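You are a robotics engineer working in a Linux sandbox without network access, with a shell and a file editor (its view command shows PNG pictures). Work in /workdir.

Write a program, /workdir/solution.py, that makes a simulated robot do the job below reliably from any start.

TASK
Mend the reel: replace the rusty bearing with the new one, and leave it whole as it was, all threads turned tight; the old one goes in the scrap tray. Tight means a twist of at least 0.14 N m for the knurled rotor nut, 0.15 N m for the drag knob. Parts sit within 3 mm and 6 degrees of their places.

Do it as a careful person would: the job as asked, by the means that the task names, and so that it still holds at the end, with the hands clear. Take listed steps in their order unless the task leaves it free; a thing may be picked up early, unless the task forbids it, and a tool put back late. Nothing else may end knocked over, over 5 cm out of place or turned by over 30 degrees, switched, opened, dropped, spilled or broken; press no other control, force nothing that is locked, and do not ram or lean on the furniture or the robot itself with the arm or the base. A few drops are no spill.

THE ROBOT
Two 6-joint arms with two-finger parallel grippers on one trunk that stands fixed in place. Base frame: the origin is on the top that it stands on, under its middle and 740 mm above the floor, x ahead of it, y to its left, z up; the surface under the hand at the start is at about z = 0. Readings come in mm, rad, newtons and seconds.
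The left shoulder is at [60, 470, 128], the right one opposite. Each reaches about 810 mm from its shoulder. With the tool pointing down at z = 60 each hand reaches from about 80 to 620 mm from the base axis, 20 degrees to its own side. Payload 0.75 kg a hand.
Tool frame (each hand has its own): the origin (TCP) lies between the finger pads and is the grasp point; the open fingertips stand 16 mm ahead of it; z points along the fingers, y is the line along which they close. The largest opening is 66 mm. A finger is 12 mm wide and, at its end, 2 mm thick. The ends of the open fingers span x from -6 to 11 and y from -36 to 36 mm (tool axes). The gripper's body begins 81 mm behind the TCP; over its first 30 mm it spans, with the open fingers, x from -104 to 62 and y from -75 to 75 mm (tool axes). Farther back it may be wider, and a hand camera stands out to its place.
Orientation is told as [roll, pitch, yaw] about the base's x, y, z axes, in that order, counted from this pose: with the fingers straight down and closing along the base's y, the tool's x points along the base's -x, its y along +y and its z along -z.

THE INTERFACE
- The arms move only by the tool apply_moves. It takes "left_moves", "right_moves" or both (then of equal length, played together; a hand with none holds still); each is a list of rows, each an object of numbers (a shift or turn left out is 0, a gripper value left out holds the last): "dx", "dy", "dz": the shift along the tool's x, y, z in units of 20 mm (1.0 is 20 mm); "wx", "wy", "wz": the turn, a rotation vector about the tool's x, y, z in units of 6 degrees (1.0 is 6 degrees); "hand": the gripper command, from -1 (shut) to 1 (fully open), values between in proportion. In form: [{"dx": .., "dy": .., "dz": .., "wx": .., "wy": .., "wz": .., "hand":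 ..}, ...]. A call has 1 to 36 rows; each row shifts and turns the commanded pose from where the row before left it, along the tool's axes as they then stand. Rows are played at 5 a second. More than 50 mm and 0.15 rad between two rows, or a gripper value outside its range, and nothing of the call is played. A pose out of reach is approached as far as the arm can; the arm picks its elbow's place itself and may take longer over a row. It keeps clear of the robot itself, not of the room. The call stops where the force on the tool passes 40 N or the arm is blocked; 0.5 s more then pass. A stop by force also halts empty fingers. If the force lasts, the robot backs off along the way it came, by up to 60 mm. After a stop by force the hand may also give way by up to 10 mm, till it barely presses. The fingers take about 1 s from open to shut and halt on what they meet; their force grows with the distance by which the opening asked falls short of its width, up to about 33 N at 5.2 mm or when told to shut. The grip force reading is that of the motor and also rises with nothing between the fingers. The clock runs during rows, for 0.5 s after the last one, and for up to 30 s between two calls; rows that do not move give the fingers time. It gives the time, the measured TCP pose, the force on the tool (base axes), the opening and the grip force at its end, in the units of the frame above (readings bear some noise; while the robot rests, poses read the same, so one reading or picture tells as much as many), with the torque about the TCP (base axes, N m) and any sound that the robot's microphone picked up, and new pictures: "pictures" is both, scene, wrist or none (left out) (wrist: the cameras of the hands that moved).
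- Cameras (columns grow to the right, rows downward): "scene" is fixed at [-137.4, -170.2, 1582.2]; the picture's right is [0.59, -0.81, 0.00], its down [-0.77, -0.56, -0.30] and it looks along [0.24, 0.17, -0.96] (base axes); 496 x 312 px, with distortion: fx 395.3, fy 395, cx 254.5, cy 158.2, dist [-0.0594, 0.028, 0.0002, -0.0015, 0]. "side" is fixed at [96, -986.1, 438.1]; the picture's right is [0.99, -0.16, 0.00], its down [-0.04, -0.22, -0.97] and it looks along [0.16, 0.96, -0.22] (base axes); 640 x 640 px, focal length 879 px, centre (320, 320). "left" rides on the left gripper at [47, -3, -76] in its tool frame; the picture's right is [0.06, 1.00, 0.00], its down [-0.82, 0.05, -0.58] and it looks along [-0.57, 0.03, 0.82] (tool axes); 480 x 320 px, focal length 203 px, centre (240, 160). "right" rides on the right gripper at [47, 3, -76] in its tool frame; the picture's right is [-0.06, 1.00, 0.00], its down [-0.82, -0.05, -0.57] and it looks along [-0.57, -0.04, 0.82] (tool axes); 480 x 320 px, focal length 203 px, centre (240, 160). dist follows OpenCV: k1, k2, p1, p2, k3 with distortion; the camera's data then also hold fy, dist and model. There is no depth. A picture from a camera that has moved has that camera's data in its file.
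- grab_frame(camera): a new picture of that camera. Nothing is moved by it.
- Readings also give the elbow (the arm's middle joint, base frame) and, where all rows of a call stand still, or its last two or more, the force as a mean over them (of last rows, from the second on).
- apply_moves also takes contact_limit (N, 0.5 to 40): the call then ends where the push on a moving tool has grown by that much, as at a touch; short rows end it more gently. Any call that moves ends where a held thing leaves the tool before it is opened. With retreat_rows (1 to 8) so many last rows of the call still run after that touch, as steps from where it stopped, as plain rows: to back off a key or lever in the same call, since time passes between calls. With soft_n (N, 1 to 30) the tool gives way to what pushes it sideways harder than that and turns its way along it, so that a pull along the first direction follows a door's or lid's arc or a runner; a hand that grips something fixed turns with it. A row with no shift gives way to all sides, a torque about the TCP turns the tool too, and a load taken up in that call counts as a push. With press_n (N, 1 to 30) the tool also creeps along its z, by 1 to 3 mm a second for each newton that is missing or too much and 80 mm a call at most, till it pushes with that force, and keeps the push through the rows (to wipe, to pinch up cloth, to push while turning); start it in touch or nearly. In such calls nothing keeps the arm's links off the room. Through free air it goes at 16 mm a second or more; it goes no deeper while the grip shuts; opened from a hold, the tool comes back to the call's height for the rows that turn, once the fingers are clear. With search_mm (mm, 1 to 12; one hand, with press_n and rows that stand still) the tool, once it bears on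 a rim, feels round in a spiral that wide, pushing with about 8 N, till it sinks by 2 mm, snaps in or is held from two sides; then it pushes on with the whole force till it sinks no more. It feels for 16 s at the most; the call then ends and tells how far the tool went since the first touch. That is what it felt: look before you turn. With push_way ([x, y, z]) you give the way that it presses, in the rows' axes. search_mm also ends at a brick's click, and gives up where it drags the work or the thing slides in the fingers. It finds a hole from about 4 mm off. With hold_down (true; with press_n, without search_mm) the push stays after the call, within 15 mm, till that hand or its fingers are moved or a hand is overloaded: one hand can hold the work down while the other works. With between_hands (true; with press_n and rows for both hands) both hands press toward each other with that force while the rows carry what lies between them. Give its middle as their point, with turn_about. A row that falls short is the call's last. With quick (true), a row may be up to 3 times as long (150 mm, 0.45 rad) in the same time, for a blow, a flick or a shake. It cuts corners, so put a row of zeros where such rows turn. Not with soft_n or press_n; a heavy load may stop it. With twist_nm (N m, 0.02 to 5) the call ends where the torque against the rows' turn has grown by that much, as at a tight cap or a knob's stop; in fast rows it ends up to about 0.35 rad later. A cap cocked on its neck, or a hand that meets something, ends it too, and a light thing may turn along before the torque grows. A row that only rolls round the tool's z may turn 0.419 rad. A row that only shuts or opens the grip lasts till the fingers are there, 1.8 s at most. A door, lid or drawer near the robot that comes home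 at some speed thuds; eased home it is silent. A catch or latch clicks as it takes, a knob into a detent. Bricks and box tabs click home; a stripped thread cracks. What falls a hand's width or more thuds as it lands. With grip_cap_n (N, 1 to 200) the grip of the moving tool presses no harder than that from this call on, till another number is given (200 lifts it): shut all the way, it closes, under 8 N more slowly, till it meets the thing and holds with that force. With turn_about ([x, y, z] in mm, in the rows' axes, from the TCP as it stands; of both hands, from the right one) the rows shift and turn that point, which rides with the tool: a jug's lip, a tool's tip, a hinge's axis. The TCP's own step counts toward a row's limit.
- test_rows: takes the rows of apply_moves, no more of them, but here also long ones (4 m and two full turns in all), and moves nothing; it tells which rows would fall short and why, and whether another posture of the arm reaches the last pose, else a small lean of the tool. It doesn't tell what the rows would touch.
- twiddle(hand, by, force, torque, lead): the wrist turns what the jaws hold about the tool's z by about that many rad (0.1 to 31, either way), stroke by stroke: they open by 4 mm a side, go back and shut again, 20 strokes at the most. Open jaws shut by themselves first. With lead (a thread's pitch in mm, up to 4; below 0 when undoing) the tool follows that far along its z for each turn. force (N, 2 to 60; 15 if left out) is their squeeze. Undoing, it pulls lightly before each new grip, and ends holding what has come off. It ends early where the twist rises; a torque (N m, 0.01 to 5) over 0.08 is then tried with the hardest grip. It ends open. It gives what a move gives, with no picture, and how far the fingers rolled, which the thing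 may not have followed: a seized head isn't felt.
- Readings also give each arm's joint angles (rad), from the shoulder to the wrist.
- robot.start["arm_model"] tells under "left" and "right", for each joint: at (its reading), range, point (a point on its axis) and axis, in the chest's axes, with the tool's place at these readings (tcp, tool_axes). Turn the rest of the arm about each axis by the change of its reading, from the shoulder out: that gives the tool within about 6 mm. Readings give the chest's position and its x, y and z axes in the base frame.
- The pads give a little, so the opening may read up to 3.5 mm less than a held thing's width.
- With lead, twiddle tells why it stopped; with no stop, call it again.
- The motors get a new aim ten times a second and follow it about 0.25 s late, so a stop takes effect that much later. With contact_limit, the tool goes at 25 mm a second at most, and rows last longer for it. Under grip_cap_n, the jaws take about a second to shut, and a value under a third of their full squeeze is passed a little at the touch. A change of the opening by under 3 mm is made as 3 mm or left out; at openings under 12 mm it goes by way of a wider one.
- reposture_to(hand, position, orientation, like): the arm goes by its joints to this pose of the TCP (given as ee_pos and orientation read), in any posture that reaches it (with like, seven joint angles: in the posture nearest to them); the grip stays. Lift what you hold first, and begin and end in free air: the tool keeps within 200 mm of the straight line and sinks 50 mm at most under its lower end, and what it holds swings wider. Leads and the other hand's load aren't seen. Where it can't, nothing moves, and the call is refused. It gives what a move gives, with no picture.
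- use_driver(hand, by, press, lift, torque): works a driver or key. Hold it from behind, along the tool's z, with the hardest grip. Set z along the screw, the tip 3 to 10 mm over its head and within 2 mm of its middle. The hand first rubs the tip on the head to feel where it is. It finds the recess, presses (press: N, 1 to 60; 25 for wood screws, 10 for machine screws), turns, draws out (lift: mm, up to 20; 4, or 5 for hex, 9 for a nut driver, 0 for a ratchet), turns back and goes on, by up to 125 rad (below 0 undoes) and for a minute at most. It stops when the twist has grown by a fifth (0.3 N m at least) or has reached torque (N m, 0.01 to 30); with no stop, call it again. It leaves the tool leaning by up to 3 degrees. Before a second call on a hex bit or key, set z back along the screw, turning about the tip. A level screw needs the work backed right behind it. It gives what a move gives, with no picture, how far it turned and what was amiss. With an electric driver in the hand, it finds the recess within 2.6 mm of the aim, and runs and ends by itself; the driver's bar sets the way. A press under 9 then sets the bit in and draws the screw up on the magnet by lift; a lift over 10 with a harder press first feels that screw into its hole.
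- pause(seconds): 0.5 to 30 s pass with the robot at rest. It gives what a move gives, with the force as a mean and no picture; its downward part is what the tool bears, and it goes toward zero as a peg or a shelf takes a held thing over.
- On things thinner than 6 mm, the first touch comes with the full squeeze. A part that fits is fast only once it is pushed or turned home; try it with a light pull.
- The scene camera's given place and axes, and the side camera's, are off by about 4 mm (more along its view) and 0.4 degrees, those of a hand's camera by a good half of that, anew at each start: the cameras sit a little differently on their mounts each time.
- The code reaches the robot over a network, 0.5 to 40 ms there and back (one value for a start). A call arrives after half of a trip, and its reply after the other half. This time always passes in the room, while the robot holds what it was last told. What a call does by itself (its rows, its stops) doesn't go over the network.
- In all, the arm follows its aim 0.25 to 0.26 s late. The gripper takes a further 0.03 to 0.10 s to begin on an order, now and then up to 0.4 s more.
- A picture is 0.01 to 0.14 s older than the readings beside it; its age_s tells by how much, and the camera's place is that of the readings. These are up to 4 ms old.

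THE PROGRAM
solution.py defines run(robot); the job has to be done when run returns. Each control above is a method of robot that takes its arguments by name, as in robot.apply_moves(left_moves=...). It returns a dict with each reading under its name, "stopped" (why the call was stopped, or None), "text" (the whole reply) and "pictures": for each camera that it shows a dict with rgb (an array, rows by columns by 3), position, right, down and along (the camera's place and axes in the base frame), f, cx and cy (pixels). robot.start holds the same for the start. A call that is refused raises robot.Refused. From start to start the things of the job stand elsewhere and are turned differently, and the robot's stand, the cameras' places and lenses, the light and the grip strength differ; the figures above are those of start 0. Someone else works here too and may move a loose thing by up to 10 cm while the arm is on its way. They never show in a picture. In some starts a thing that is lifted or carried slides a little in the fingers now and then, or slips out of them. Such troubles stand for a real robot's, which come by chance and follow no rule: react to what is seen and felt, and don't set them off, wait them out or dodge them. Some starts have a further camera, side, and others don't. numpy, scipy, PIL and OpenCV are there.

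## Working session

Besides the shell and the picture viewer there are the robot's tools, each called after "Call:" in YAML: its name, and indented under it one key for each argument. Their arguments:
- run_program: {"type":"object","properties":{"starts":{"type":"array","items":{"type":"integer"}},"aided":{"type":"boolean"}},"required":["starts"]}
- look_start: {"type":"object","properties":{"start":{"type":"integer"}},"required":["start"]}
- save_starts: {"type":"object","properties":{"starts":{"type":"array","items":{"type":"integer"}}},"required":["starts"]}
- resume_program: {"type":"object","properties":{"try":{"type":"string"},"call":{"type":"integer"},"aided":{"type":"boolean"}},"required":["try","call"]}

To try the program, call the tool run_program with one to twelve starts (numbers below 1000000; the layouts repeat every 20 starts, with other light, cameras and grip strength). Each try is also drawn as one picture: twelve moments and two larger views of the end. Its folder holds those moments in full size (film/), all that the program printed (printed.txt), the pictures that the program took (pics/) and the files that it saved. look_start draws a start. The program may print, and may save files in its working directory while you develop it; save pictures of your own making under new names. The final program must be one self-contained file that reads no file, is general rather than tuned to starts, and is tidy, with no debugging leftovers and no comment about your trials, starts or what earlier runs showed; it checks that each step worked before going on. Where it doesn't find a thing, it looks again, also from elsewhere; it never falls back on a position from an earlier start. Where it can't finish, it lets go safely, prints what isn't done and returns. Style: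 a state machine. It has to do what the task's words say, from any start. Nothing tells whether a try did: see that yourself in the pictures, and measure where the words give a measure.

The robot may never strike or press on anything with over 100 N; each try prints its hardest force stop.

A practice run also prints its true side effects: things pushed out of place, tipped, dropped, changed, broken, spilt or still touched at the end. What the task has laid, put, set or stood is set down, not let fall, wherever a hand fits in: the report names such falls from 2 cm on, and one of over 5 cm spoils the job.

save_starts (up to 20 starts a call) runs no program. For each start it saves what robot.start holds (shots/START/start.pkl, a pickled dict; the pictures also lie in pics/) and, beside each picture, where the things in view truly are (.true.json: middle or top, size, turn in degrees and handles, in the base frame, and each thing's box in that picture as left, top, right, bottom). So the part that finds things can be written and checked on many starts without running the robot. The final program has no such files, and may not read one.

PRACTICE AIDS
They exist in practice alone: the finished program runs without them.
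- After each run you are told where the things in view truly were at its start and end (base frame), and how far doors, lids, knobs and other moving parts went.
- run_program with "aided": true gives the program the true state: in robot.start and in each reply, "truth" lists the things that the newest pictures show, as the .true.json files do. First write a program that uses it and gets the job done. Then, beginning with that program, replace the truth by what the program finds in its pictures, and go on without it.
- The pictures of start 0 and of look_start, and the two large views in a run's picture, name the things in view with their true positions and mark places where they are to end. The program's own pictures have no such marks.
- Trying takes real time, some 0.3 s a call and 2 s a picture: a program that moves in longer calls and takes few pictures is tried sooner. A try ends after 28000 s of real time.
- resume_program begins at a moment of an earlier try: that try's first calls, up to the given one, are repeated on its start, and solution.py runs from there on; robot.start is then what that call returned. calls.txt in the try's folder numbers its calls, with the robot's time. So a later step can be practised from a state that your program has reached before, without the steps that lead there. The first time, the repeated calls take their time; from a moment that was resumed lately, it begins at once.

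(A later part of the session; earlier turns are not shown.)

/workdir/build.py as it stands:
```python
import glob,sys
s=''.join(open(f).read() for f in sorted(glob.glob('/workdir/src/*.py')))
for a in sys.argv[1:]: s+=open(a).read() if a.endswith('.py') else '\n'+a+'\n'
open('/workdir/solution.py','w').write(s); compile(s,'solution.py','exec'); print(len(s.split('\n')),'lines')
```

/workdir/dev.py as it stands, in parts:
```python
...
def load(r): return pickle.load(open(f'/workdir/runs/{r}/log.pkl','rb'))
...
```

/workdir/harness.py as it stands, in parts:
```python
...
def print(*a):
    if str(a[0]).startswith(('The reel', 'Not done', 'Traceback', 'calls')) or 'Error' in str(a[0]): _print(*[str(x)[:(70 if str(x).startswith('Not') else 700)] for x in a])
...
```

Call:
run_program:
  starts: [40,41,42,43,45,46,47,48,49,53,54,56]
  aided: true

```text
start 40: the program crashed; ended at 0 s after 0 calls; force stops 0; side effects: none; picture: runs/023_start40/film.png
truly, at the start (base frame, mm): new bearing middle [173.0, -117.0, 8.0], turned -44.0 degrees; reel rotor middle [300.0, 84.0, 120.0], turned -90.0 degrees; loaded spool middle [300.0, 100.0, 149.0], turned -90.0 degrees; drag pack middle [300.0, 100.0, 178.0], turned -90.0 degrees; drag knob middle [300.0, 100.0, 198.0], turned -90.0 degrees; scrap tray inside top [369.0, -74.0, 4.0], turned 19.0 degrees; leaflet middle [543.0, 396.0, 133.0], turned -79.0 degrees
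truly, at the end (base frame, mm): new bearing middle [173.0, -117.0, 8.0], turned -44.0 degrees; reel rotor middle [300.0, 84.0, 120.0], turned -90.0 degrees; loaded spool middle [300.0, 100.0, 149.0], turned -90.0 degrees; drag pack middle [300.0, 100.0, 178.0], turned -90.0 degrees; drag knob middle [300.0, 100.0, 198.0], turned -90.0 degrees; scrap tray inside top [369.0, -74.0, 4.0], turned 19.0 degrees; leaflet middle [543.0, 396.0, 133.0], turned -79.0 degrees
Traceback (most recent call last):
  File "solution.py", line 2012, in run
    L = _Log(robot); _J[0] = job = Job(L); job.run()
                                           ~~~~~~~^^
  File "solution.py", line 1583, in run
    state = state()
  File "solution.py", line 1980, in g
    if name != 'choose': _say('#%d t=%.0f %s %s' % (L.n, L.last['t'], name, part))
                         ~~~~^^^^^^^^^^^^^^^^^^^^^^^^^^^^^^^^^^^^^^^^^^^^^^^^^^^^^
  File "solution.py", line 1951, in _say
    def _say(*a): print(*a, file=_det); _det.flush()
                  ~~~~~^^^^^^^^^^^^^^^
TypeError: print() got an unexpected keyword argument 'file'

During handling of the above exception, another exception occurred:

Traceback (most recent call last):
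  File "solution.py", line 2014, in run
    _say(_tb.format_exc()); print(_tb.format_exc()[-700:])
    ~~~~^^^^^^^^^^^^^^^^^^
  File "solution.py", line 1951, in _say
    def _say(*a): print(*a, file=_det); _det.flush()
                  ~~~~~^^^^^^^^^^^^^^^
TypeError: print() got an unexpected keyword argument 'file'

start 41: the program crashed; ended at 0 s after 0 calls; force stops 0; side effects: none; picture: runs/023_start41/film.png
truly, at the start (base frame, mm): new bearing middle [157.0, -1.0, 8.0], turned 50.0 degrees; reel rotor middle [200.0, 84.0, 120.0], turned -90.0 degrees; loaded spool middle [200.0, 100.0, 149.0], turned -90.0 degrees; drag pack middle [200.0, 100.0, 178.0], turned -90.0 degrees; drag knob middle [200.0, 100.0, 198.0], turned -90.0 degrees; scrap tray inside top [270.0, -110.0, 4.0], turned -69.0 degrees; leaflet middle [369.0, 416.0, 133.0], turned -74.0 degrees; scrap tray middle [270.0, -110.0, 15.0], turned -69.0 degrees
truly, at the end (base frame, mm): new bearing middle [157.0, -1.0, 8.0], turned 50.0 degrees; reel rotor middle [200.0, 84.0, 120.0], turned -90.0 degrees; loaded spool middle [200.0, 100.0, 149.0], turned -90.0 degrees; drag pack middle [200.0, 100.0, 178.0], turned -90.0 degrees; drag knob middle [200.0, 100.0, 198.0], turned -90.0 degrees; scrap tray inside top [270.0, -110.0, 4.0], turned -69.0 degrees; leaflet middle [369.0, 416.0, 133.0], turned -74.0 degrees; scrap tray middle [270.0, -110.0, 15.0], turned -69.0 degrees
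Traceback (most recent call last):
  File "solution.py", line 2012, in run
    L = _Log(robot); _J[0] = job = Job(L); job.run()
                                           ~~~~~~~^^
  File "solution.py", line 1583, in run
    state = state()
  File "solution.py", line 1980, in g
    if name != 'choose': _say('#%d t=%.0f %s %s' % (L.n, L.last['t'], name, part))
                         ~~~~^^^^^^^^^^^^^^^^^^^^^^^^^^^^^^^^^^^^^^^^^^^^^^^^^^^^^
  File "solution.py", line 1951, in _say
    def _say(*a): print(*a, file=_det); _det.flush()
                  ~~~~~^^^^^^^^^^^^^^^
TypeError: print() got an unexpected keyword argument 'file'

During handling of the above exception, another exception occurred:

Traceback (most recent call last):
  File "solution.py", line 2014, in run
    _say(_tb.format_exc()); print(_tb.format_exc()[-700:])
    ~~~~^^^^^^^^^^^^^^^^^^
  File "solution.py", line 1951, in _say
    def _say(*a): print(*a, file=_det); _det.flush()
                  ~~~~~^^^^^^^^^^^^^^^
TypeError: print() got an unexpected keyword argument 'file'

start 42: the program crashed; ended at 0 s after 0 calls; force stops 0; side effects: none; picture: runs/023_start42/film.png
truly, at the start (base frame, mm): new bearing middle [269.0, -193.0, 8.0], turned -108.0 degrees; reel rotor middle [250.0, 134.0, 120.0], turned -90.0 degrees; loaded spool middle [250.0, 150.0, 149.0], turned -90.0 degrees; drag pack middle [250.0, 150.0, 178.0], turned -90.0 degrees; drag knob middle [250.0, 150.0, 198.0], turned -90.0 degrees; scrap tray inside top [139.0, 27.0, 4.0], turned -152.0 degrees; leaflet middle [468.0, 448.0, 133.0], turned -77.0 degrees; scrap tray middle [139.0, 27.0, 15.0], turned -152.0 degrees
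truly, at the end (base frame, mm): new bearing middle [269.0, -193.0, 8.0], turned -108.0 degrees; reel rotor middle [250.0, 134.0, 120.0], turned -90.0 degrees; loaded spool middle [250.0, 150.0, 149.0], turned -90.0 degrees; drag pack middle [250.0, 150.0, 178.0], turned -90.0 degrees; drag knob middle [250.0, 150.0, 198.0], turned -90.0 degrees; scrap tray inside top [139.0, 27.0, 4.0], turned -152.0 degrees; leaflet middle [468.0, 448.0, 133.0], turned -77.0 degrees; scrap tray middle [139.0, 27.0, 15.0], turned -152.0 degrees
Traceback (most recent call last):
  File "solution.py", line 2012, in run
    L = _Log(robot); _J[0] = job = Job(L); job.run()
                                           ~~~~~~~^^
  File "solution.py", line 1583, in run
    state = state()
  File "solution.py", line 1980, in g
    if name != 'choose': _say('#%d t=%.0f %s %s' % (L.n, L.last['t'], name, part))
                         ~~~~^^^^^^^^^^^^^^^^^^^^^^^^^^^^^^^^^^^^^^^^^^^^^^^^^^^^^
  File "solution.py", line 1951, in _say
    def _say(*a): print(*a, file=_det); _det.flush()
                  ~~~~~^^^^^^^^^^^^^^^
TypeError: print() got an unexpected keyword argument 'file'

During handling of the above exception, another exception occurred:

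Traceback (most recent call last):
  File "solution.py", line 2014, in run
    _say(_tb.format_exc()); print(_tb.format_exc()[-700:])
    ~~~~^^^^^^^^^^^^^^^^^^
  File "solution.py", line 1951, in _say
    def _say(*a): print(*a, file=_det); _det.flush()
                  ~~~~~^^^^^^^^^^^^^^^
TypeError: print() got an unexpected keyword argument 'file'

start 43: the program crashed; ended at 0 s after 0 calls; force stops 0; side effects: none; picture: runs/023_start43/film.png
truly, at the start (base frame, mm): new bearing middle [92.0, -132.0, 8.0], turned -61.0 degrees; reel rotor middle [200.0, 84.0, 120.0], turned -90.0 degrees; loaded spool middle [200.0, 100.0, 149.0], turned -90.0 degrees; drag pack middle [200.0, 100.0, 178.0], turned -90.0 degrees; drag knob middle [200.0, 100.0, 198.0], turned -90.0 degrees; scrap tray inside top [222.0, -185.0, 4.0], turned -90.0 degrees; leaflet middle [464.0, 304.0, 133.0], turned -85.0 degrees; scrap tray middle [222.0, -185.0, 15.0], turned -90.0 degrees
truly, at the end (base frame, mm): new bearing middle [92.0, -132.0, 8.0], turned -61.0 degrees; reel rotor middle [200.0, 84.0, 120.0], turned -90.0 degrees; loaded spool middle [200.0, 100.0, 149.0], turned -90.0 degrees; drag pack middle [200.0, 100.0, 178.0], turned -90.0 degrees; drag knob middle [200.0, 100.0, 198.0], turned -90.0 degrees; scrap tray inside top [222.0, -185.0, 4.0], turned -90.0 degrees; leaflet middle [464.0, 304.0, 133.0], turned -85.0 degrees; scrap tray middle [222.0, -185.0, 15.0], turned -90.0 degrees
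Traceback (most recent call last):
  File "solution.py", line 2012, in run
    L = _Log(robot); _J[0] = job = Job(L); job.run()
                                           ~~~~~~~^^
  File "solution.py", line 1583, in run
    state = state()
  File "solution.py", line 1980, in g
    if name != 'choose': _say('#%d t=%.0f %s %s' % (L.n, L.last['t'], name, part))
                         ~~~~^^^^^^^^^^^^^^^^^^^^^^^^^^^^^^^^^^^^^^^^^^^^^^^^^^^^^
  File "solution.py", line 1951, in _say
    def _say(*a): print(*a, file=_det); _det.flush()
                  ~~~~~^^^^^^^^^^^^^^^
TypeError: print() got an unexpected keyword argument 'file'

During handling of the above exception, another exception occurred:

Traceback (most recent call last):
  File "solution.py", line 2014, in run
    _say(_tb.format_exc()); print(_tb.format_exc()[-700:])
    ~~~~^^^^^^^^^^^^^^^^^^
  File "solution.py", line 1951, in _say
    def _say(*a): print(*a, file=_det); _det.flush()
                  ~~~~~^^^^^^^^^^^^^^^
TypeError: print() got an unexpected keyword argument 'file'

start 45: the program crashed; ended at 0 s after 0 calls; force stops 0; side effects: none; picture: runs/023_start45/film.png
truly, at the start (base frame, mm): new bearing middle [123.0, -35.0, 8.0], turned 79.0 degrees; reel rotor middle [250.0, 84.0, 120.0], turned -90.0 degrees; loaded spool middle [250.0, 100.0, 149.0], turned -90.0 degrees; drag pack middle [250.0, 100.0, 178.0], turned -90.0 degrees; drag knob middle [250.0, 100.0, 198.0], turned -90.0 degrees; scrap tray inside top [293.0, -237.0, 4.0], turned 4.0 degrees; scrap tray middle [293.0, -237.0, 15.0], turned 4.0 degrees; leaflet middle [415.0, 388.0, 133.0], turned -111.0 degrees
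truly, at the end (base frame, mm): new bearing middle [123.0, -35.0, 8.0], turned 79.0 degrees; reel rotor middle [250.0, 84.0, 120.0], turned -90.0 degrees; loaded spool middle [250.0, 100.0, 149.0], turned -90.0 degrees; drag pack middle [250.0, 100.0, 178.0], turned -90.0 degrees; drag knob middle [250.0, 100.0, 198.0], turned -90.0 degrees; scrap tray inside top [293.0, -237.0, 4.0], turned 4.0 degrees; scrap tray middle [293.0, -237.0, 15.0], turned 4.0 degrees; leaflet middle [415.0, 388.0, 133.0], turned -111.0 degrees
Traceback (most recent call last):
  File "solution.py", line 2012, in run
    L = _Log(robot); _J[0] = job = Job(L); job.run()
                                           ~~~~~~~^^
  File "solution.py", line 1583, in run
    state = state()
  File "solution.py", line 1980, in g
    if name != 'choose': _say('#%d t=%.0f %s %s' % (L.n, L.last['t'], name, part))
                         ~~~~^^^^^^^^^^^^^^^^^^^^^^^^^^^^^^^^^^^^^^^^^^^^^^^^^^^^^
  File "solution.py", line 1951, in _say
    def _say(*a): print(*a, file=_det); _det.flush()
                  ~~~~~^^^^^^^^^^^^^^^
TypeError: print() got an unexpected keyword argument 'file'

During handling of the above exception, another exception occurred:

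Traceback (most recent call last):
  File "solution.py", line 2014, in run
    _say(_tb.format_exc()); print(_tb.format_exc()[-700:])
    ~~~~^^^^^^^^^^^^^^^^^^
  File "solution.py", line 1951, in _say
    def _say(*a): print(*a, file=_det); _det.flush()
                  ~~~~~^^^^^^^^^^^^^^^
TypeError: print() got an unexpected keyword argument 'file'

start 46: the program crashed; ended at 0 s after 0 calls; force stops 0; side effects: none; picture: runs/023_start46/film.png
truly, at the start (base frame, mm): new bearing middle [271.0, 23.0, 8.0], turned -140.0 degrees; reel rotor middle [250.0, 134.0, 120.0], turned -90.0 degrees; loaded spool middle [250.0, 150.0, 149.0], turned -90.0 degrees; drag pack middle [250.0, 150.0, 178.0], turned -90.0 degrees; drag knob middle [250.0, 150.0, 198.0], turned -90.0 degrees; scrap tray inside top [221.0, -127.0, 4.0], turned 7.0 degrees; leaflet middle [509.0, 440.0, 133.0], turned -99.0 degrees
truly, at the end (base frame, mm): new bearing middle [271.0, 23.0, 8.0], turned -140.0 degrees; reel rotor middle [250.0, 134.0, 120.0], turned -90.0 degrees; loaded spool middle [250.0, 150.0, 149.0], turned -90.0 degrees; drag pack middle [250.0, 150.0, 178.0], turned -90.0 degrees; drag knob middle [250.0, 150.0, 198.0], turned -90.0 degrees; scrap tray inside top [221.0, -127.0, 4.0], turned 7.0 degrees; leaflet middle [509.0, 440.0, 133.0], turned -99.0 degrees
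Traceback (most recent call last):
  File "solution.py", line 2012, in run
    L = _Log(robot); _J[0] = job = Job(L); job.run()
                                           ~~~~~~~^^
  File "solution.py", line 1583, in run
    state = state()
  File "solution.py", line 1980, in g
    if name != 'choose': _say('#%d t=%.0f %s %s' % (L.n, L.last['t'], name, part))
                         ~~~~^^^^^^^^^^^^^^^^^^^^^^^^^^^^^^^^^^^^^^^^^^^^^^^^^^^^^
  File "solution.py", line 1951, in _say
    def _say(*a): print(*a, file=_det); _det.flush()
                  ~~~~~^^^^^^^^^^^^^^^
TypeError: print() got an unexpected keyword argument 'file'

During handling of the above exception, another exception occurred:

Traceback (most recent call last):
  File "solution.py", line 2014, in run
    _say(_tb.format_exc()); print(_tb.format_exc()[-700:])
    ~~~~^^^^^^^^^^^^^^^^^^
  File "solution.py", line 1951, in _say
    def _say(*a): print(*a, file=_det); _det.flush()
                  ~~~~~^^^^^^^^^^^^^^^
TypeError: print() got an unexpected keyword argument 'file'

start 47: the program crashed; ended at 0 s after 0 calls; force stops 0; side effects: none; picture: runs/023_start47/film.png
truly, at the start (base frame, mm): new bearing middle [212.0, -61.0, 8.0], turned 147.0 degrees; reel rotor middle [200.0, 34.0, 120.0], turned -90.0 degrees; loaded spool middle [200.0, 50.0, 149.0], turned -90.0 degrees; drag pack middle [200.0, 50.0, 178.0], turned -90.0 degrees; drag knob middle [200.0, 50.0, 198.0], turned -90.0 degrees; scrap tray inside top [162.0, -180.0, 4.0], turned -29.0 degrees; scrap tray middle [162.0, -180.0, 15.0], turned -29.0 degrees; leaflet middle [508.0, 264.0, 133.0], turned -95.0 degrees
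truly, at the end (base frame, mm): new bearing middle [212.0, -61.0, 8.0], turned 147.0 degrees; reel rotor middle [200.0, 34.0, 120.0], turned -90.0 degrees; loaded spool middle [200.0, 50.0, 149.0], turned -90.0 degrees; drag pack middle [200.0, 50.0, 178.0], turned -90.0 degrees; drag knob middle [200.0, 50.0, 198.0], turned -90.0 degrees; scrap tray inside top [162.0, -180.0, 4.0], turned -29.0 degrees; scrap tray middle [162.0, -180.0, 15.0], turned -29.0 degrees; leaflet middle [508.0, 264.0, 133.0], turned -95.0 degrees
Traceback (most recent call last):
  File "solution.py", line 2012, in run
    L = _Log(robot); _J[0] = job = Job(L); job.run()
                                           ~~~~~~~^^
  File "solution.py", line 1583, in run
    state = state()
  File "solution.py", line 1980, in g
    if name != 'choose': _say('#%d t=%.0f %s %s' % (L.n, L.last['t'], name, part))
                         ~~~~^^^^^^^^^^^^^^^^^^^^^^^^^^^^^^^^^^^^^^^^^^^^^^^^^^^^^
  File "solution.py", line 1951, in _say
    def _say(*a): print(*a, file=_det); _det.flush()
                  ~~~~~^^^^^^^^^^^^^^^
TypeError: print() got an unexpected keyword argument 'file'

During handling of the above exception, another exception occurred:

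Traceback (most recent call last):
  File "solution.py", line 2014, in run
    _say(_tb.format_exc()); print(_tb.format_exc()[-700:])
    ~~~~^^^^^^^^^^^^^^^^^^
  File "solution.py", line 1951, in _say
    def _say(*a): print(*a, file=_det); _det.flush()
                  ~~~~~^^^^^^^^^^^^^^^
TypeError: print() got an unexpected keyword argument 'file'

start 48: the program crashed; ended at 0 s after 0 calls; force stops 0; side effects: none; picture: runs/023_start48/film.png
truly, at the start (base frame, mm): new bearing middle [168.0, -3.0, 8.0], turned 152.0 degrees; reel rotor middle [300.0, 84.0, 120.0], turned -90.0 degrees; loaded spool middle [300.0, 100.0, 149.0], turned -90.0 degrees; drag pack middle [300.0, 100.0, 178.0], turned -90.0 degrees; drag knob middle [300.0, 100.0, 198.0], turned -90.0 degrees; scrap tray inside top [206.0, -155.0, 4.0], turned -63.0 degrees; leaflet middle [544.0, 457.0, 133.0], turned -98.0 degrees
truly, at the end (base frame, mm): new bearing middle [168.0, -3.0, 8.0], turned 152.0 degrees; reel rotor middle [300.0, 84.0, 120.0], turned -90.0 degrees; loaded spool middle [300.0, 100.0, 149.0], turned -90.0 degrees; drag pack middle [300.0, 100.0, 178.0], turned -90.0 degrees; drag knob middle [300.0, 100.0, 198.0], turned -90.0 degrees; scrap tray inside top [206.0, -155.0, 4.0], turned -63.0 degrees; leaflet middle [544.0, 457.0, 133.0], turned -98.0 degrees
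Traceback (most recent call last):
  File "solution.py", line 2012, in run
    L = _Log(robot); _J[0] = job = Job(L); job.run()
                                           ~~~~~~~^^
  File "solution.py", line 1583, in run
    state = state()
  File "solution.py", line 1980, in g
    if name != 'choose': _say('#%d t=%.0f %s %s' % (L.n, L.last['t'], name, part))
                         ~~~~^^^^^^^^^^^^^^^^^^^^^^^^^^^^^^^^^^^^^^^^^^^^^^^^^^^^^
  File "solution.py", line 1951, in _say
    def _say(*a): print(*a, file=_det); _det.flush()
                  ~~~~~^^^^^^^^^^^^^^^
TypeError: print() got an unexpected keyword argument 'file'

During handling of the above exception, another exception occurred:

Traceback (most recent call last):
  File "solution.py", line 2014, in run
    _say(_tb.format_exc()); print(_tb.format_exc()[-700:])
    ~~~~^^^^^^^^^^^^^^^^^^
  File "solution.py", line 1951, in _say
    def _say(*a): print(*a, file=_det); _det.flush()
                  ~~~~~^^^^^^^^^^^^^^^
TypeError: print() got an unexpected keyword argument 'file'

start 49: the program crashed; ended at 0 s after 0 calls; force stops 0; side effects: none; picture: runs/023_start49/film.png
truly, at the start (base frame, mm): new bearing middle [182.0, -80.0, 8.0], turned -145.0 degrees; reel rotor middle [300.0, 84.0, 120.0], turned -90.0 degrees; loaded spool middle [300.0, 100.0, 149.0], turned -90.0 degrees; drag pack middle [300.0, 100.0, 178.0], turned -90.0 degrees; drag knob middle [300.0, 100.0, 198.0], turned -90.0 degrees; scrap tray inside top [342.0, -91.0, 4.0], turned 178.0 degrees
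truly, at the end (base frame, mm): new bearing middle [182.0, -80.0, 8.0], turned -145.0 degrees; reel rotor middle [300.0, 84.0, 120.0], turned -90.0 degrees; loaded spool middle [300.0, 100.0, 149.0], turned -90.0 degrees; drag pack middle [300.0, 100.0, 178.0], turned -90.0 degrees; drag knob middle [300.0, 100.0, 198.0], turned -90.0 degrees; scrap tray inside top [342.0, -91.0, 4.0], turned 178.0 degrees
Traceback (most recent call last):
  File "solution.py", line 2012, in run
    L = _Log(robot); _J[0] = job = Job(L); job.run()
                                           ~~~~~~~^^
  File "solution.py", line 1583, in run
    state = state()
  File "solution.py", line 1980, in g
    if name != 'choose': _say('#%d t=%.0f %s %s' % (L.n, L.last['t'], name, part))
                         ~~~~^^^^^^^^^^^^^^^^^^^^^^^^^^^^^^^^^^^^^^^^^^^^^^^^^^^^^
  File "solution.py", line 1951, in _say
    def _say(*a): print(*a, file=_det); _det.flush()
                  ~~~~~^^^^^^^^^^^^^^^
TypeError: print() got an unexpected keyword argument 'file'

During handling of the above exception, another exception occurred:

Traceback (most recent call last):
  File "solution.py", line 2014, in run
    _say(_tb.format_exc()); print(_tb.format_exc()[-700:])
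    ~~~~^^^^^^^^^^^^^^^^^^
  File "solution.py", line 1951, in _say
    def _say(*a): print(*a, file=_det); _det.flush()
                  ~~~~~^^^^^^^^^^^^^^^
TypeError: print() got an unexpected keyword argument 'file'

start 53: the program crashed; ended at 0 s after 0 calls; force stops 0; side effects: none; picture: runs/023_start53/film.png
truly, at the start (base frame, mm): new bearing middle [290.0, -113.0, 8.0], turned -60.0 degrees; reel rotor middle [300.0, 34.0, 120.0], turned -90.0 degrees; loaded spool middle [300.0, 50.0, 149.0], turned -90.0 degrees; drag pack middle [300.0, 50.0, 178.0], turned -90.0 degrees; drag knob middle [300.0, 50.0, 198.0], turned -90.0 degrees; scrap tray inside top [160.0, -13.0, 4.0], turned 48.0 degrees; leaflet middle [523.0, 418.0, 133.0], turned -102.0 degrees
truly, at the end (base frame, mm): new bearing middle [290.0, -113.0, 8.0], turned -60.0 degrees; reel rotor middle [300.0, 34.0, 120.0], turned -90.0 degrees; loaded spool middle [300.0, 50.0, 149.0], turned -90.0 degrees; drag pack middle [300.0, 50.0, 178.0], turned -90.0 degrees; drag knob middle [300.0, 50.0, 198.0], turned -90.0 degrees; scrap tray inside top [160.0, -13.0, 4.0], turned 48.0 degrees; leaflet middle [523.0, 418.0, 133.0], turned -102.0 degrees
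Traceback (most recent call last):
  File "solution.py", line 2012, in run
    L = _Log(robot); _J[0] = job = Job(L); job.run()
                                           ~~~~~~~^^
  File "solution.py", line 1583, in run
    state = state()
  File "solution.py", line 1980, in g
    if name != 'choose': _say('#%d t=%.0f %s %s' % (L.n, L.last['t'], name, part))
                         ~~~~^^^^^^^^^^^^^^^^^^^^^^^^^^^^^^^^^^^^^^^^^^^^^^^^^^^^^
  File "solution.py", line 1951, in _say
    def _say(*a): print(*a, file=_det); _det.flush()
                  ~~~~~^^^^^^^^^^^^^^^
TypeError: print() got an unexpected keyword argument 'file'

During handling of the above exception, another exception occurred:

Traceback (most recent call last):
  File "solution.py", line 2014, in run
    _say(_tb.format_exc()); print(_tb.format_exc()[-700:])
    ~~~~^^^^^^^^^^^^^^^^^^
  File "solution.py", line 1951, in _say
    def _say(*a): print(*a, file=_det); _det.flush()
                  ~~~~~^^^^^^^^^^^^^^^
TypeError: print() got an unexpected keyword argument 'file'

start 54: the program crashed; ended at 0 s after 0 calls; force stops 0; side effects: none; picture: runs/023_start54/film.png
truly, at the start (base frame, mm): new bearing middle [320.0, 48.0, 8.0], turned 175.0 degrees; reel rotor middle [250.0, 134.0, 120.0], turned -90.0 degrees; loaded spool middle [250.0, 150.0, 149.0], turned -90.0 degrees; drag pack middle [250.0, 150.0, 178.0], turned -90.0 degrees; drag knob middle [250.0, 150.0, 198.0], turned -90.0 degrees; scrap tray inside top [192.0, -126.0, 4.0], turned 70.0 degrees; leaflet middle [506.0, 398.0, 133.0], turned -82.0 degrees
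truly, at the end (base frame, mm): new bearing middle [320.0, 48.0, 8.0], turned 175.0 degrees; reel rotor middle [250.0, 134.0, 120.0], turned -90.0 degrees; loaded spool middle [250.0, 150.0, 149.0], turned -90.0 degrees; drag pack middle [250.0, 150.0, 178.0], turned -90.0 degrees; drag knob middle [250.0, 150.0, 198.0], turned -90.0 degrees; scrap tray inside top [192.0, -126.0, 4.0], turned 70.0 degrees; leaflet middle [506.0, 398.0, 133.0], turned -82.0 degrees
Traceback (most recent call last):
  File "solution.py", line 2012, in run
    L = _Log(robot); _J[0] = job = Job(L); job.run()
                                           ~~~~~~~^^
  File "solution.py", line 1583, in run
    state = state()
  File "solution.py", line 1980, in g
    if name != 'choose': _say('#%d t=%.0f %s %s' % (L.n, L.last['t'], name, part))
                         ~~~~^^^^^^^^^^^^^^^^^^^^^^^^^^^^^^^^^^^^^^^^^^^^^^^^^^^^^
  File "solution.py", line 1951, in _say
    def _say(*a): print(*a, file=_det); _det.flush()
                  ~~~~~^^^^^^^^^^^^^^^
TypeError: print() got an unexpected keyword argument 'file'

During handling of the above exception, another exception occurred:

Traceback (most recent call last):
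  File "solution.py", line 2014, in run
    _say(_tb.format_exc()); print(_tb.format_exc()[-700:])
    ~~~~^^^^^^^^^^^^^^^^^^
  File "solution.py", line 1951, in _say
    def _say(*a): print(*a, file=_det); _det.flush()
                  ~~~~~^^^^^^^^^^^^^^^
TypeError: print() got an unexpected keyword argument 'file'

start 56: the program crashed; ended at 0 s after 0 calls; force stops 0; side effects: none; picture: runs/023_start56/film.png
truly, at the start (base frame, mm): new bearing middle [196.0, 23.0, 8.0], turned 100.0 degrees; reel rotor middle [250.0, 34.0, 120.0], turned -90.0 degrees; loaded spool middle [250.0, 50.0, 149.0], turned -90.0 degrees; drag pack middle [250.0, 50.0, 178.0], turned -90.0 degrees; drag knob middle [250.0, 50.0, 198.0], turned -90.0 degrees; scrap tray inside top [333.0, -106.0, 4.0], turned 37.0 degrees; leaflet middle [508.0, 271.0, 133.0], turned -73.0 degrees; scrap tray middle [333.0, -106.0, 15.0], turned 37.0 degrees
truly, at the end (base frame, mm): new bearing middle [196.0, 23.0, 8.0], turned 100.0 degrees; reel rotor middle [250.0, 34.0, 120.0], turned -90.0 degrees; loaded spool middle [250.0, 50.0, 149.0], turned -90.0 degrees; drag pack middle [250.0, 50.0, 178.0], turned -90.0 degrees; drag knob middle [250.0, 50.0, 198.0], turned -90.0 degrees; scrap tray inside top [333.0, -106.0, 4.0], turned 37.0 degrees; leaflet middle [508.0, 271.0, 133.0], turned -73.0 degrees; scrap tray middle [333.0, -106.0, 15.0], turned 37.0 degrees
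Traceback (most recent call last):
  File "solution.py", line 2012, in run
    L = _Log(robot); _J[0] = job = Job(L); job.run()
                                           ~~~~~~~^^
  File "solution.py", line 1583, in run
    state = state()
  File "solution.py", line 1980, in g
    if name != 'choose': _say('#%d t=%.0f %s %s' % (L.n, L.last['t'], name, part))
                         ~~~~^^^^^^^^^^^^^^^^^^^^^^^^^^^^^^^^^^^^^^^^^^^^^^^^^^^^^
  File "solution.py", line 1951, in _say
    def _say(*a): print(*a, file=_det); _det.flush()
                  ~~~~~^^^^^^^^^^^^^^^
TypeError: print() got an unexpected keyword argument 'file'

During handling of the above exception, another exception occurred:

Traceback (most recent call last):
  File "solution.py", line 2014, in run
    _say(_tb.format_exc()); print(_tb.format_exc()[-700:])
    ~~~~^^^^^^^^^^^^^^^^^^
  File "solution.py", line 1951, in _say
    def _say(*a): print(*a, file=_det); _det.flush()
                  ~~~~~^^^^^^^^^^^^^^^
TypeError: print() got an unexpected keyword argument 'file'
```

```bash
cd /workdir; python sm.py 023
```

```text
== 023_start40 
== 023_start41 
== 023_start42 
== 023_start43 
== 023_start45 
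== 023_start46 
== 023_start47 
== 023_start48 
== 023_start49 
== 023_start53 
== 023_start54 
== 023_start56 
```

```bash
cd /workdir && sed -i 's/^def _say(\*a): print(\*a, file=_det); _det.flush()/def _say(*a): _det.write(" ".join(map(str, a)) + "\\n"); _det.flush()/' harness.py && cat > smoke.py <<'E'
"""Replays the replies of an earlier try to solution.py, to catch crashes."""
import pickle,runpy,os,sys,cv2
os.makedirs('/tmp/smoke',exist_ok=True); os.chdir('/tmp/smoke')
f=open('/workdir/runs/022_start26/log.pk','rb')
def nxt():
    n,name,k,r=pickle.load(f); r=dict(r); r['pictures']={c:dict(p,rgb=cv2.imdecode(p['rgb'],1)) for c,p in r['pictures'].items()}; return n,r
class R:
    class Refused(Exception): pass
    start=nxt()[1]
    def __getattr__(s,name):
        def g(**k):
            n,r=nxt()
            if n>=24: print('smoke ok'); os._exit(0)
            return r
        return g
runpy.run_path('/workdir/solution.py')['run'](R())
E
python build.py harness.py exp/h2.py; python -u smoke.py
```

```text
2044 lines
smoke ok
```

```bash
cd /workdir; ls; wc -l src/*.py solution.py; ls runs | tail -20; cat exp/h2.py
```

```text
a1.py
a2.py
a3.py
a4.py
a5.py
a6.py
build.py
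c1.py
c2.py
c3.py
c4.py
c5.py
c6.py
c7.py
d1.py
d2.py
d3.py
d4.py
dev.py
dump.py
exp
f1.py
f2.py
f3.py
g2.py
g3.py
g4.py
g5.py
g6.py
g7.py
g8.py
g9.py
harness.py
k1.py
k2.py
kin.py
lg.py
mo.py
mont.py
n1.py
n2.py
n3.py
n4.py
n5.py
old
pics
runs
sheet.py
shots
sm.py
smoke.py
solution.py
src
start0
sub.py
t0.py
t1.py
tr.py
v
vis.py
    86 src/00_head.py
   233 src/10_view.py
    21 src/20_hand.py
    53 src/30_kin.py
    65 src/35_cal.py
   227 src/40_arm.py
   244 src/50_things.py
   148 src/55_spot.py
   209 src/60_bench.py
   636 src/70_job.py
  2043 solution.py
  3965 total
022_start29
022_start30
022_start31
022_start32
022_start35
022_start37
022_start38
022_start44
023_start40
023_start41
023_start42
023_start43
023_start45
023_start46
023_start47
023_start48
023_start49
023_start53
023_start54
023_start56
_rng=np.random.default_rng(int(_time.time()*1000)%100000); _P=0.3; _count={}
Job.PATIENCE=30; Job.MISHAPS=60
def _true(job,name):
    N={'rotor':'reel rotor','spool':'loaded spool','rotor nut':'knurled rotor nut'}.get(name,name)
    t=job.robot.truth.get(N); return t and {k:t[k] for k in ('centre','yaw','tilt','n')}
_travel=Worker.travel
def _tr(job,goal,arm=None,margin=14.):
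    a=job.arm; who=_sys._getframe(1).f_code.co_name
    if not job.held or arm or who not in ('set_down','slide_on','scrap') or _count.get((job.part.name,who),0)>=1 or _rng.random()>_P: return _travel(job,goal,arm,margin)
    _count[job.part.name,who]=1
    pts=np.vstack([hand_points(a.width),job.held.apply(job.part.corners())]); way=route(a,goal,pts,job.bench.solids(),margin)
    if len(way)<4: return _travel(job,goal,arm,margin)
    k=int(_rng.integers(3,len(way)+1)); send=a.send
    if _rng.random()<.6 and job.part.name!='rotor' and not job.at_shaft(way[k-1],80):
        for _ in range(10):
            g=way[k-1]+vec(0,0,0,0,_rng.choice([-1,1])*_rng.uniform(.5,.8))
            if clearance(a,along([way[k-1],g],10),pts,job.bench.solids()).min()>15:
                a.glide(*way[:k]); a.glide(g); a.grip(a.width+5); _say('DROP tilted',job.robot.n,job.part.name,job.foot()); a.glide(way[k-1]); raise Trouble('injected')
    def s2(rows,**o):
        rows=[dict(r) for r in rows]; rows[max(len(rows)-5,0)]['hand']=min((a.width+5)/33-1,1); del a.send; return send(rows,**o)
    a.send=s2; a.glide(*way[:k]); _say('DROP',job.robot.n,job.part.name,job.foot()); raise Trouble('injected')
Worker.travel=_tr
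_ins=Job.inspect
def _in2(job):
    r=_ins(job)
    if job.part.place=='table': _say('FOUND',job.part.name,job.part.middle(job.part.pose),'tilt %.0f'%(np.arccos(np.clip(job.part.pose.R[2,2],-1,1))/DEG),'true',_true(job,job.part.name))
    return r
_in2.__name__='inspect'; Job.inspect=_in2
```

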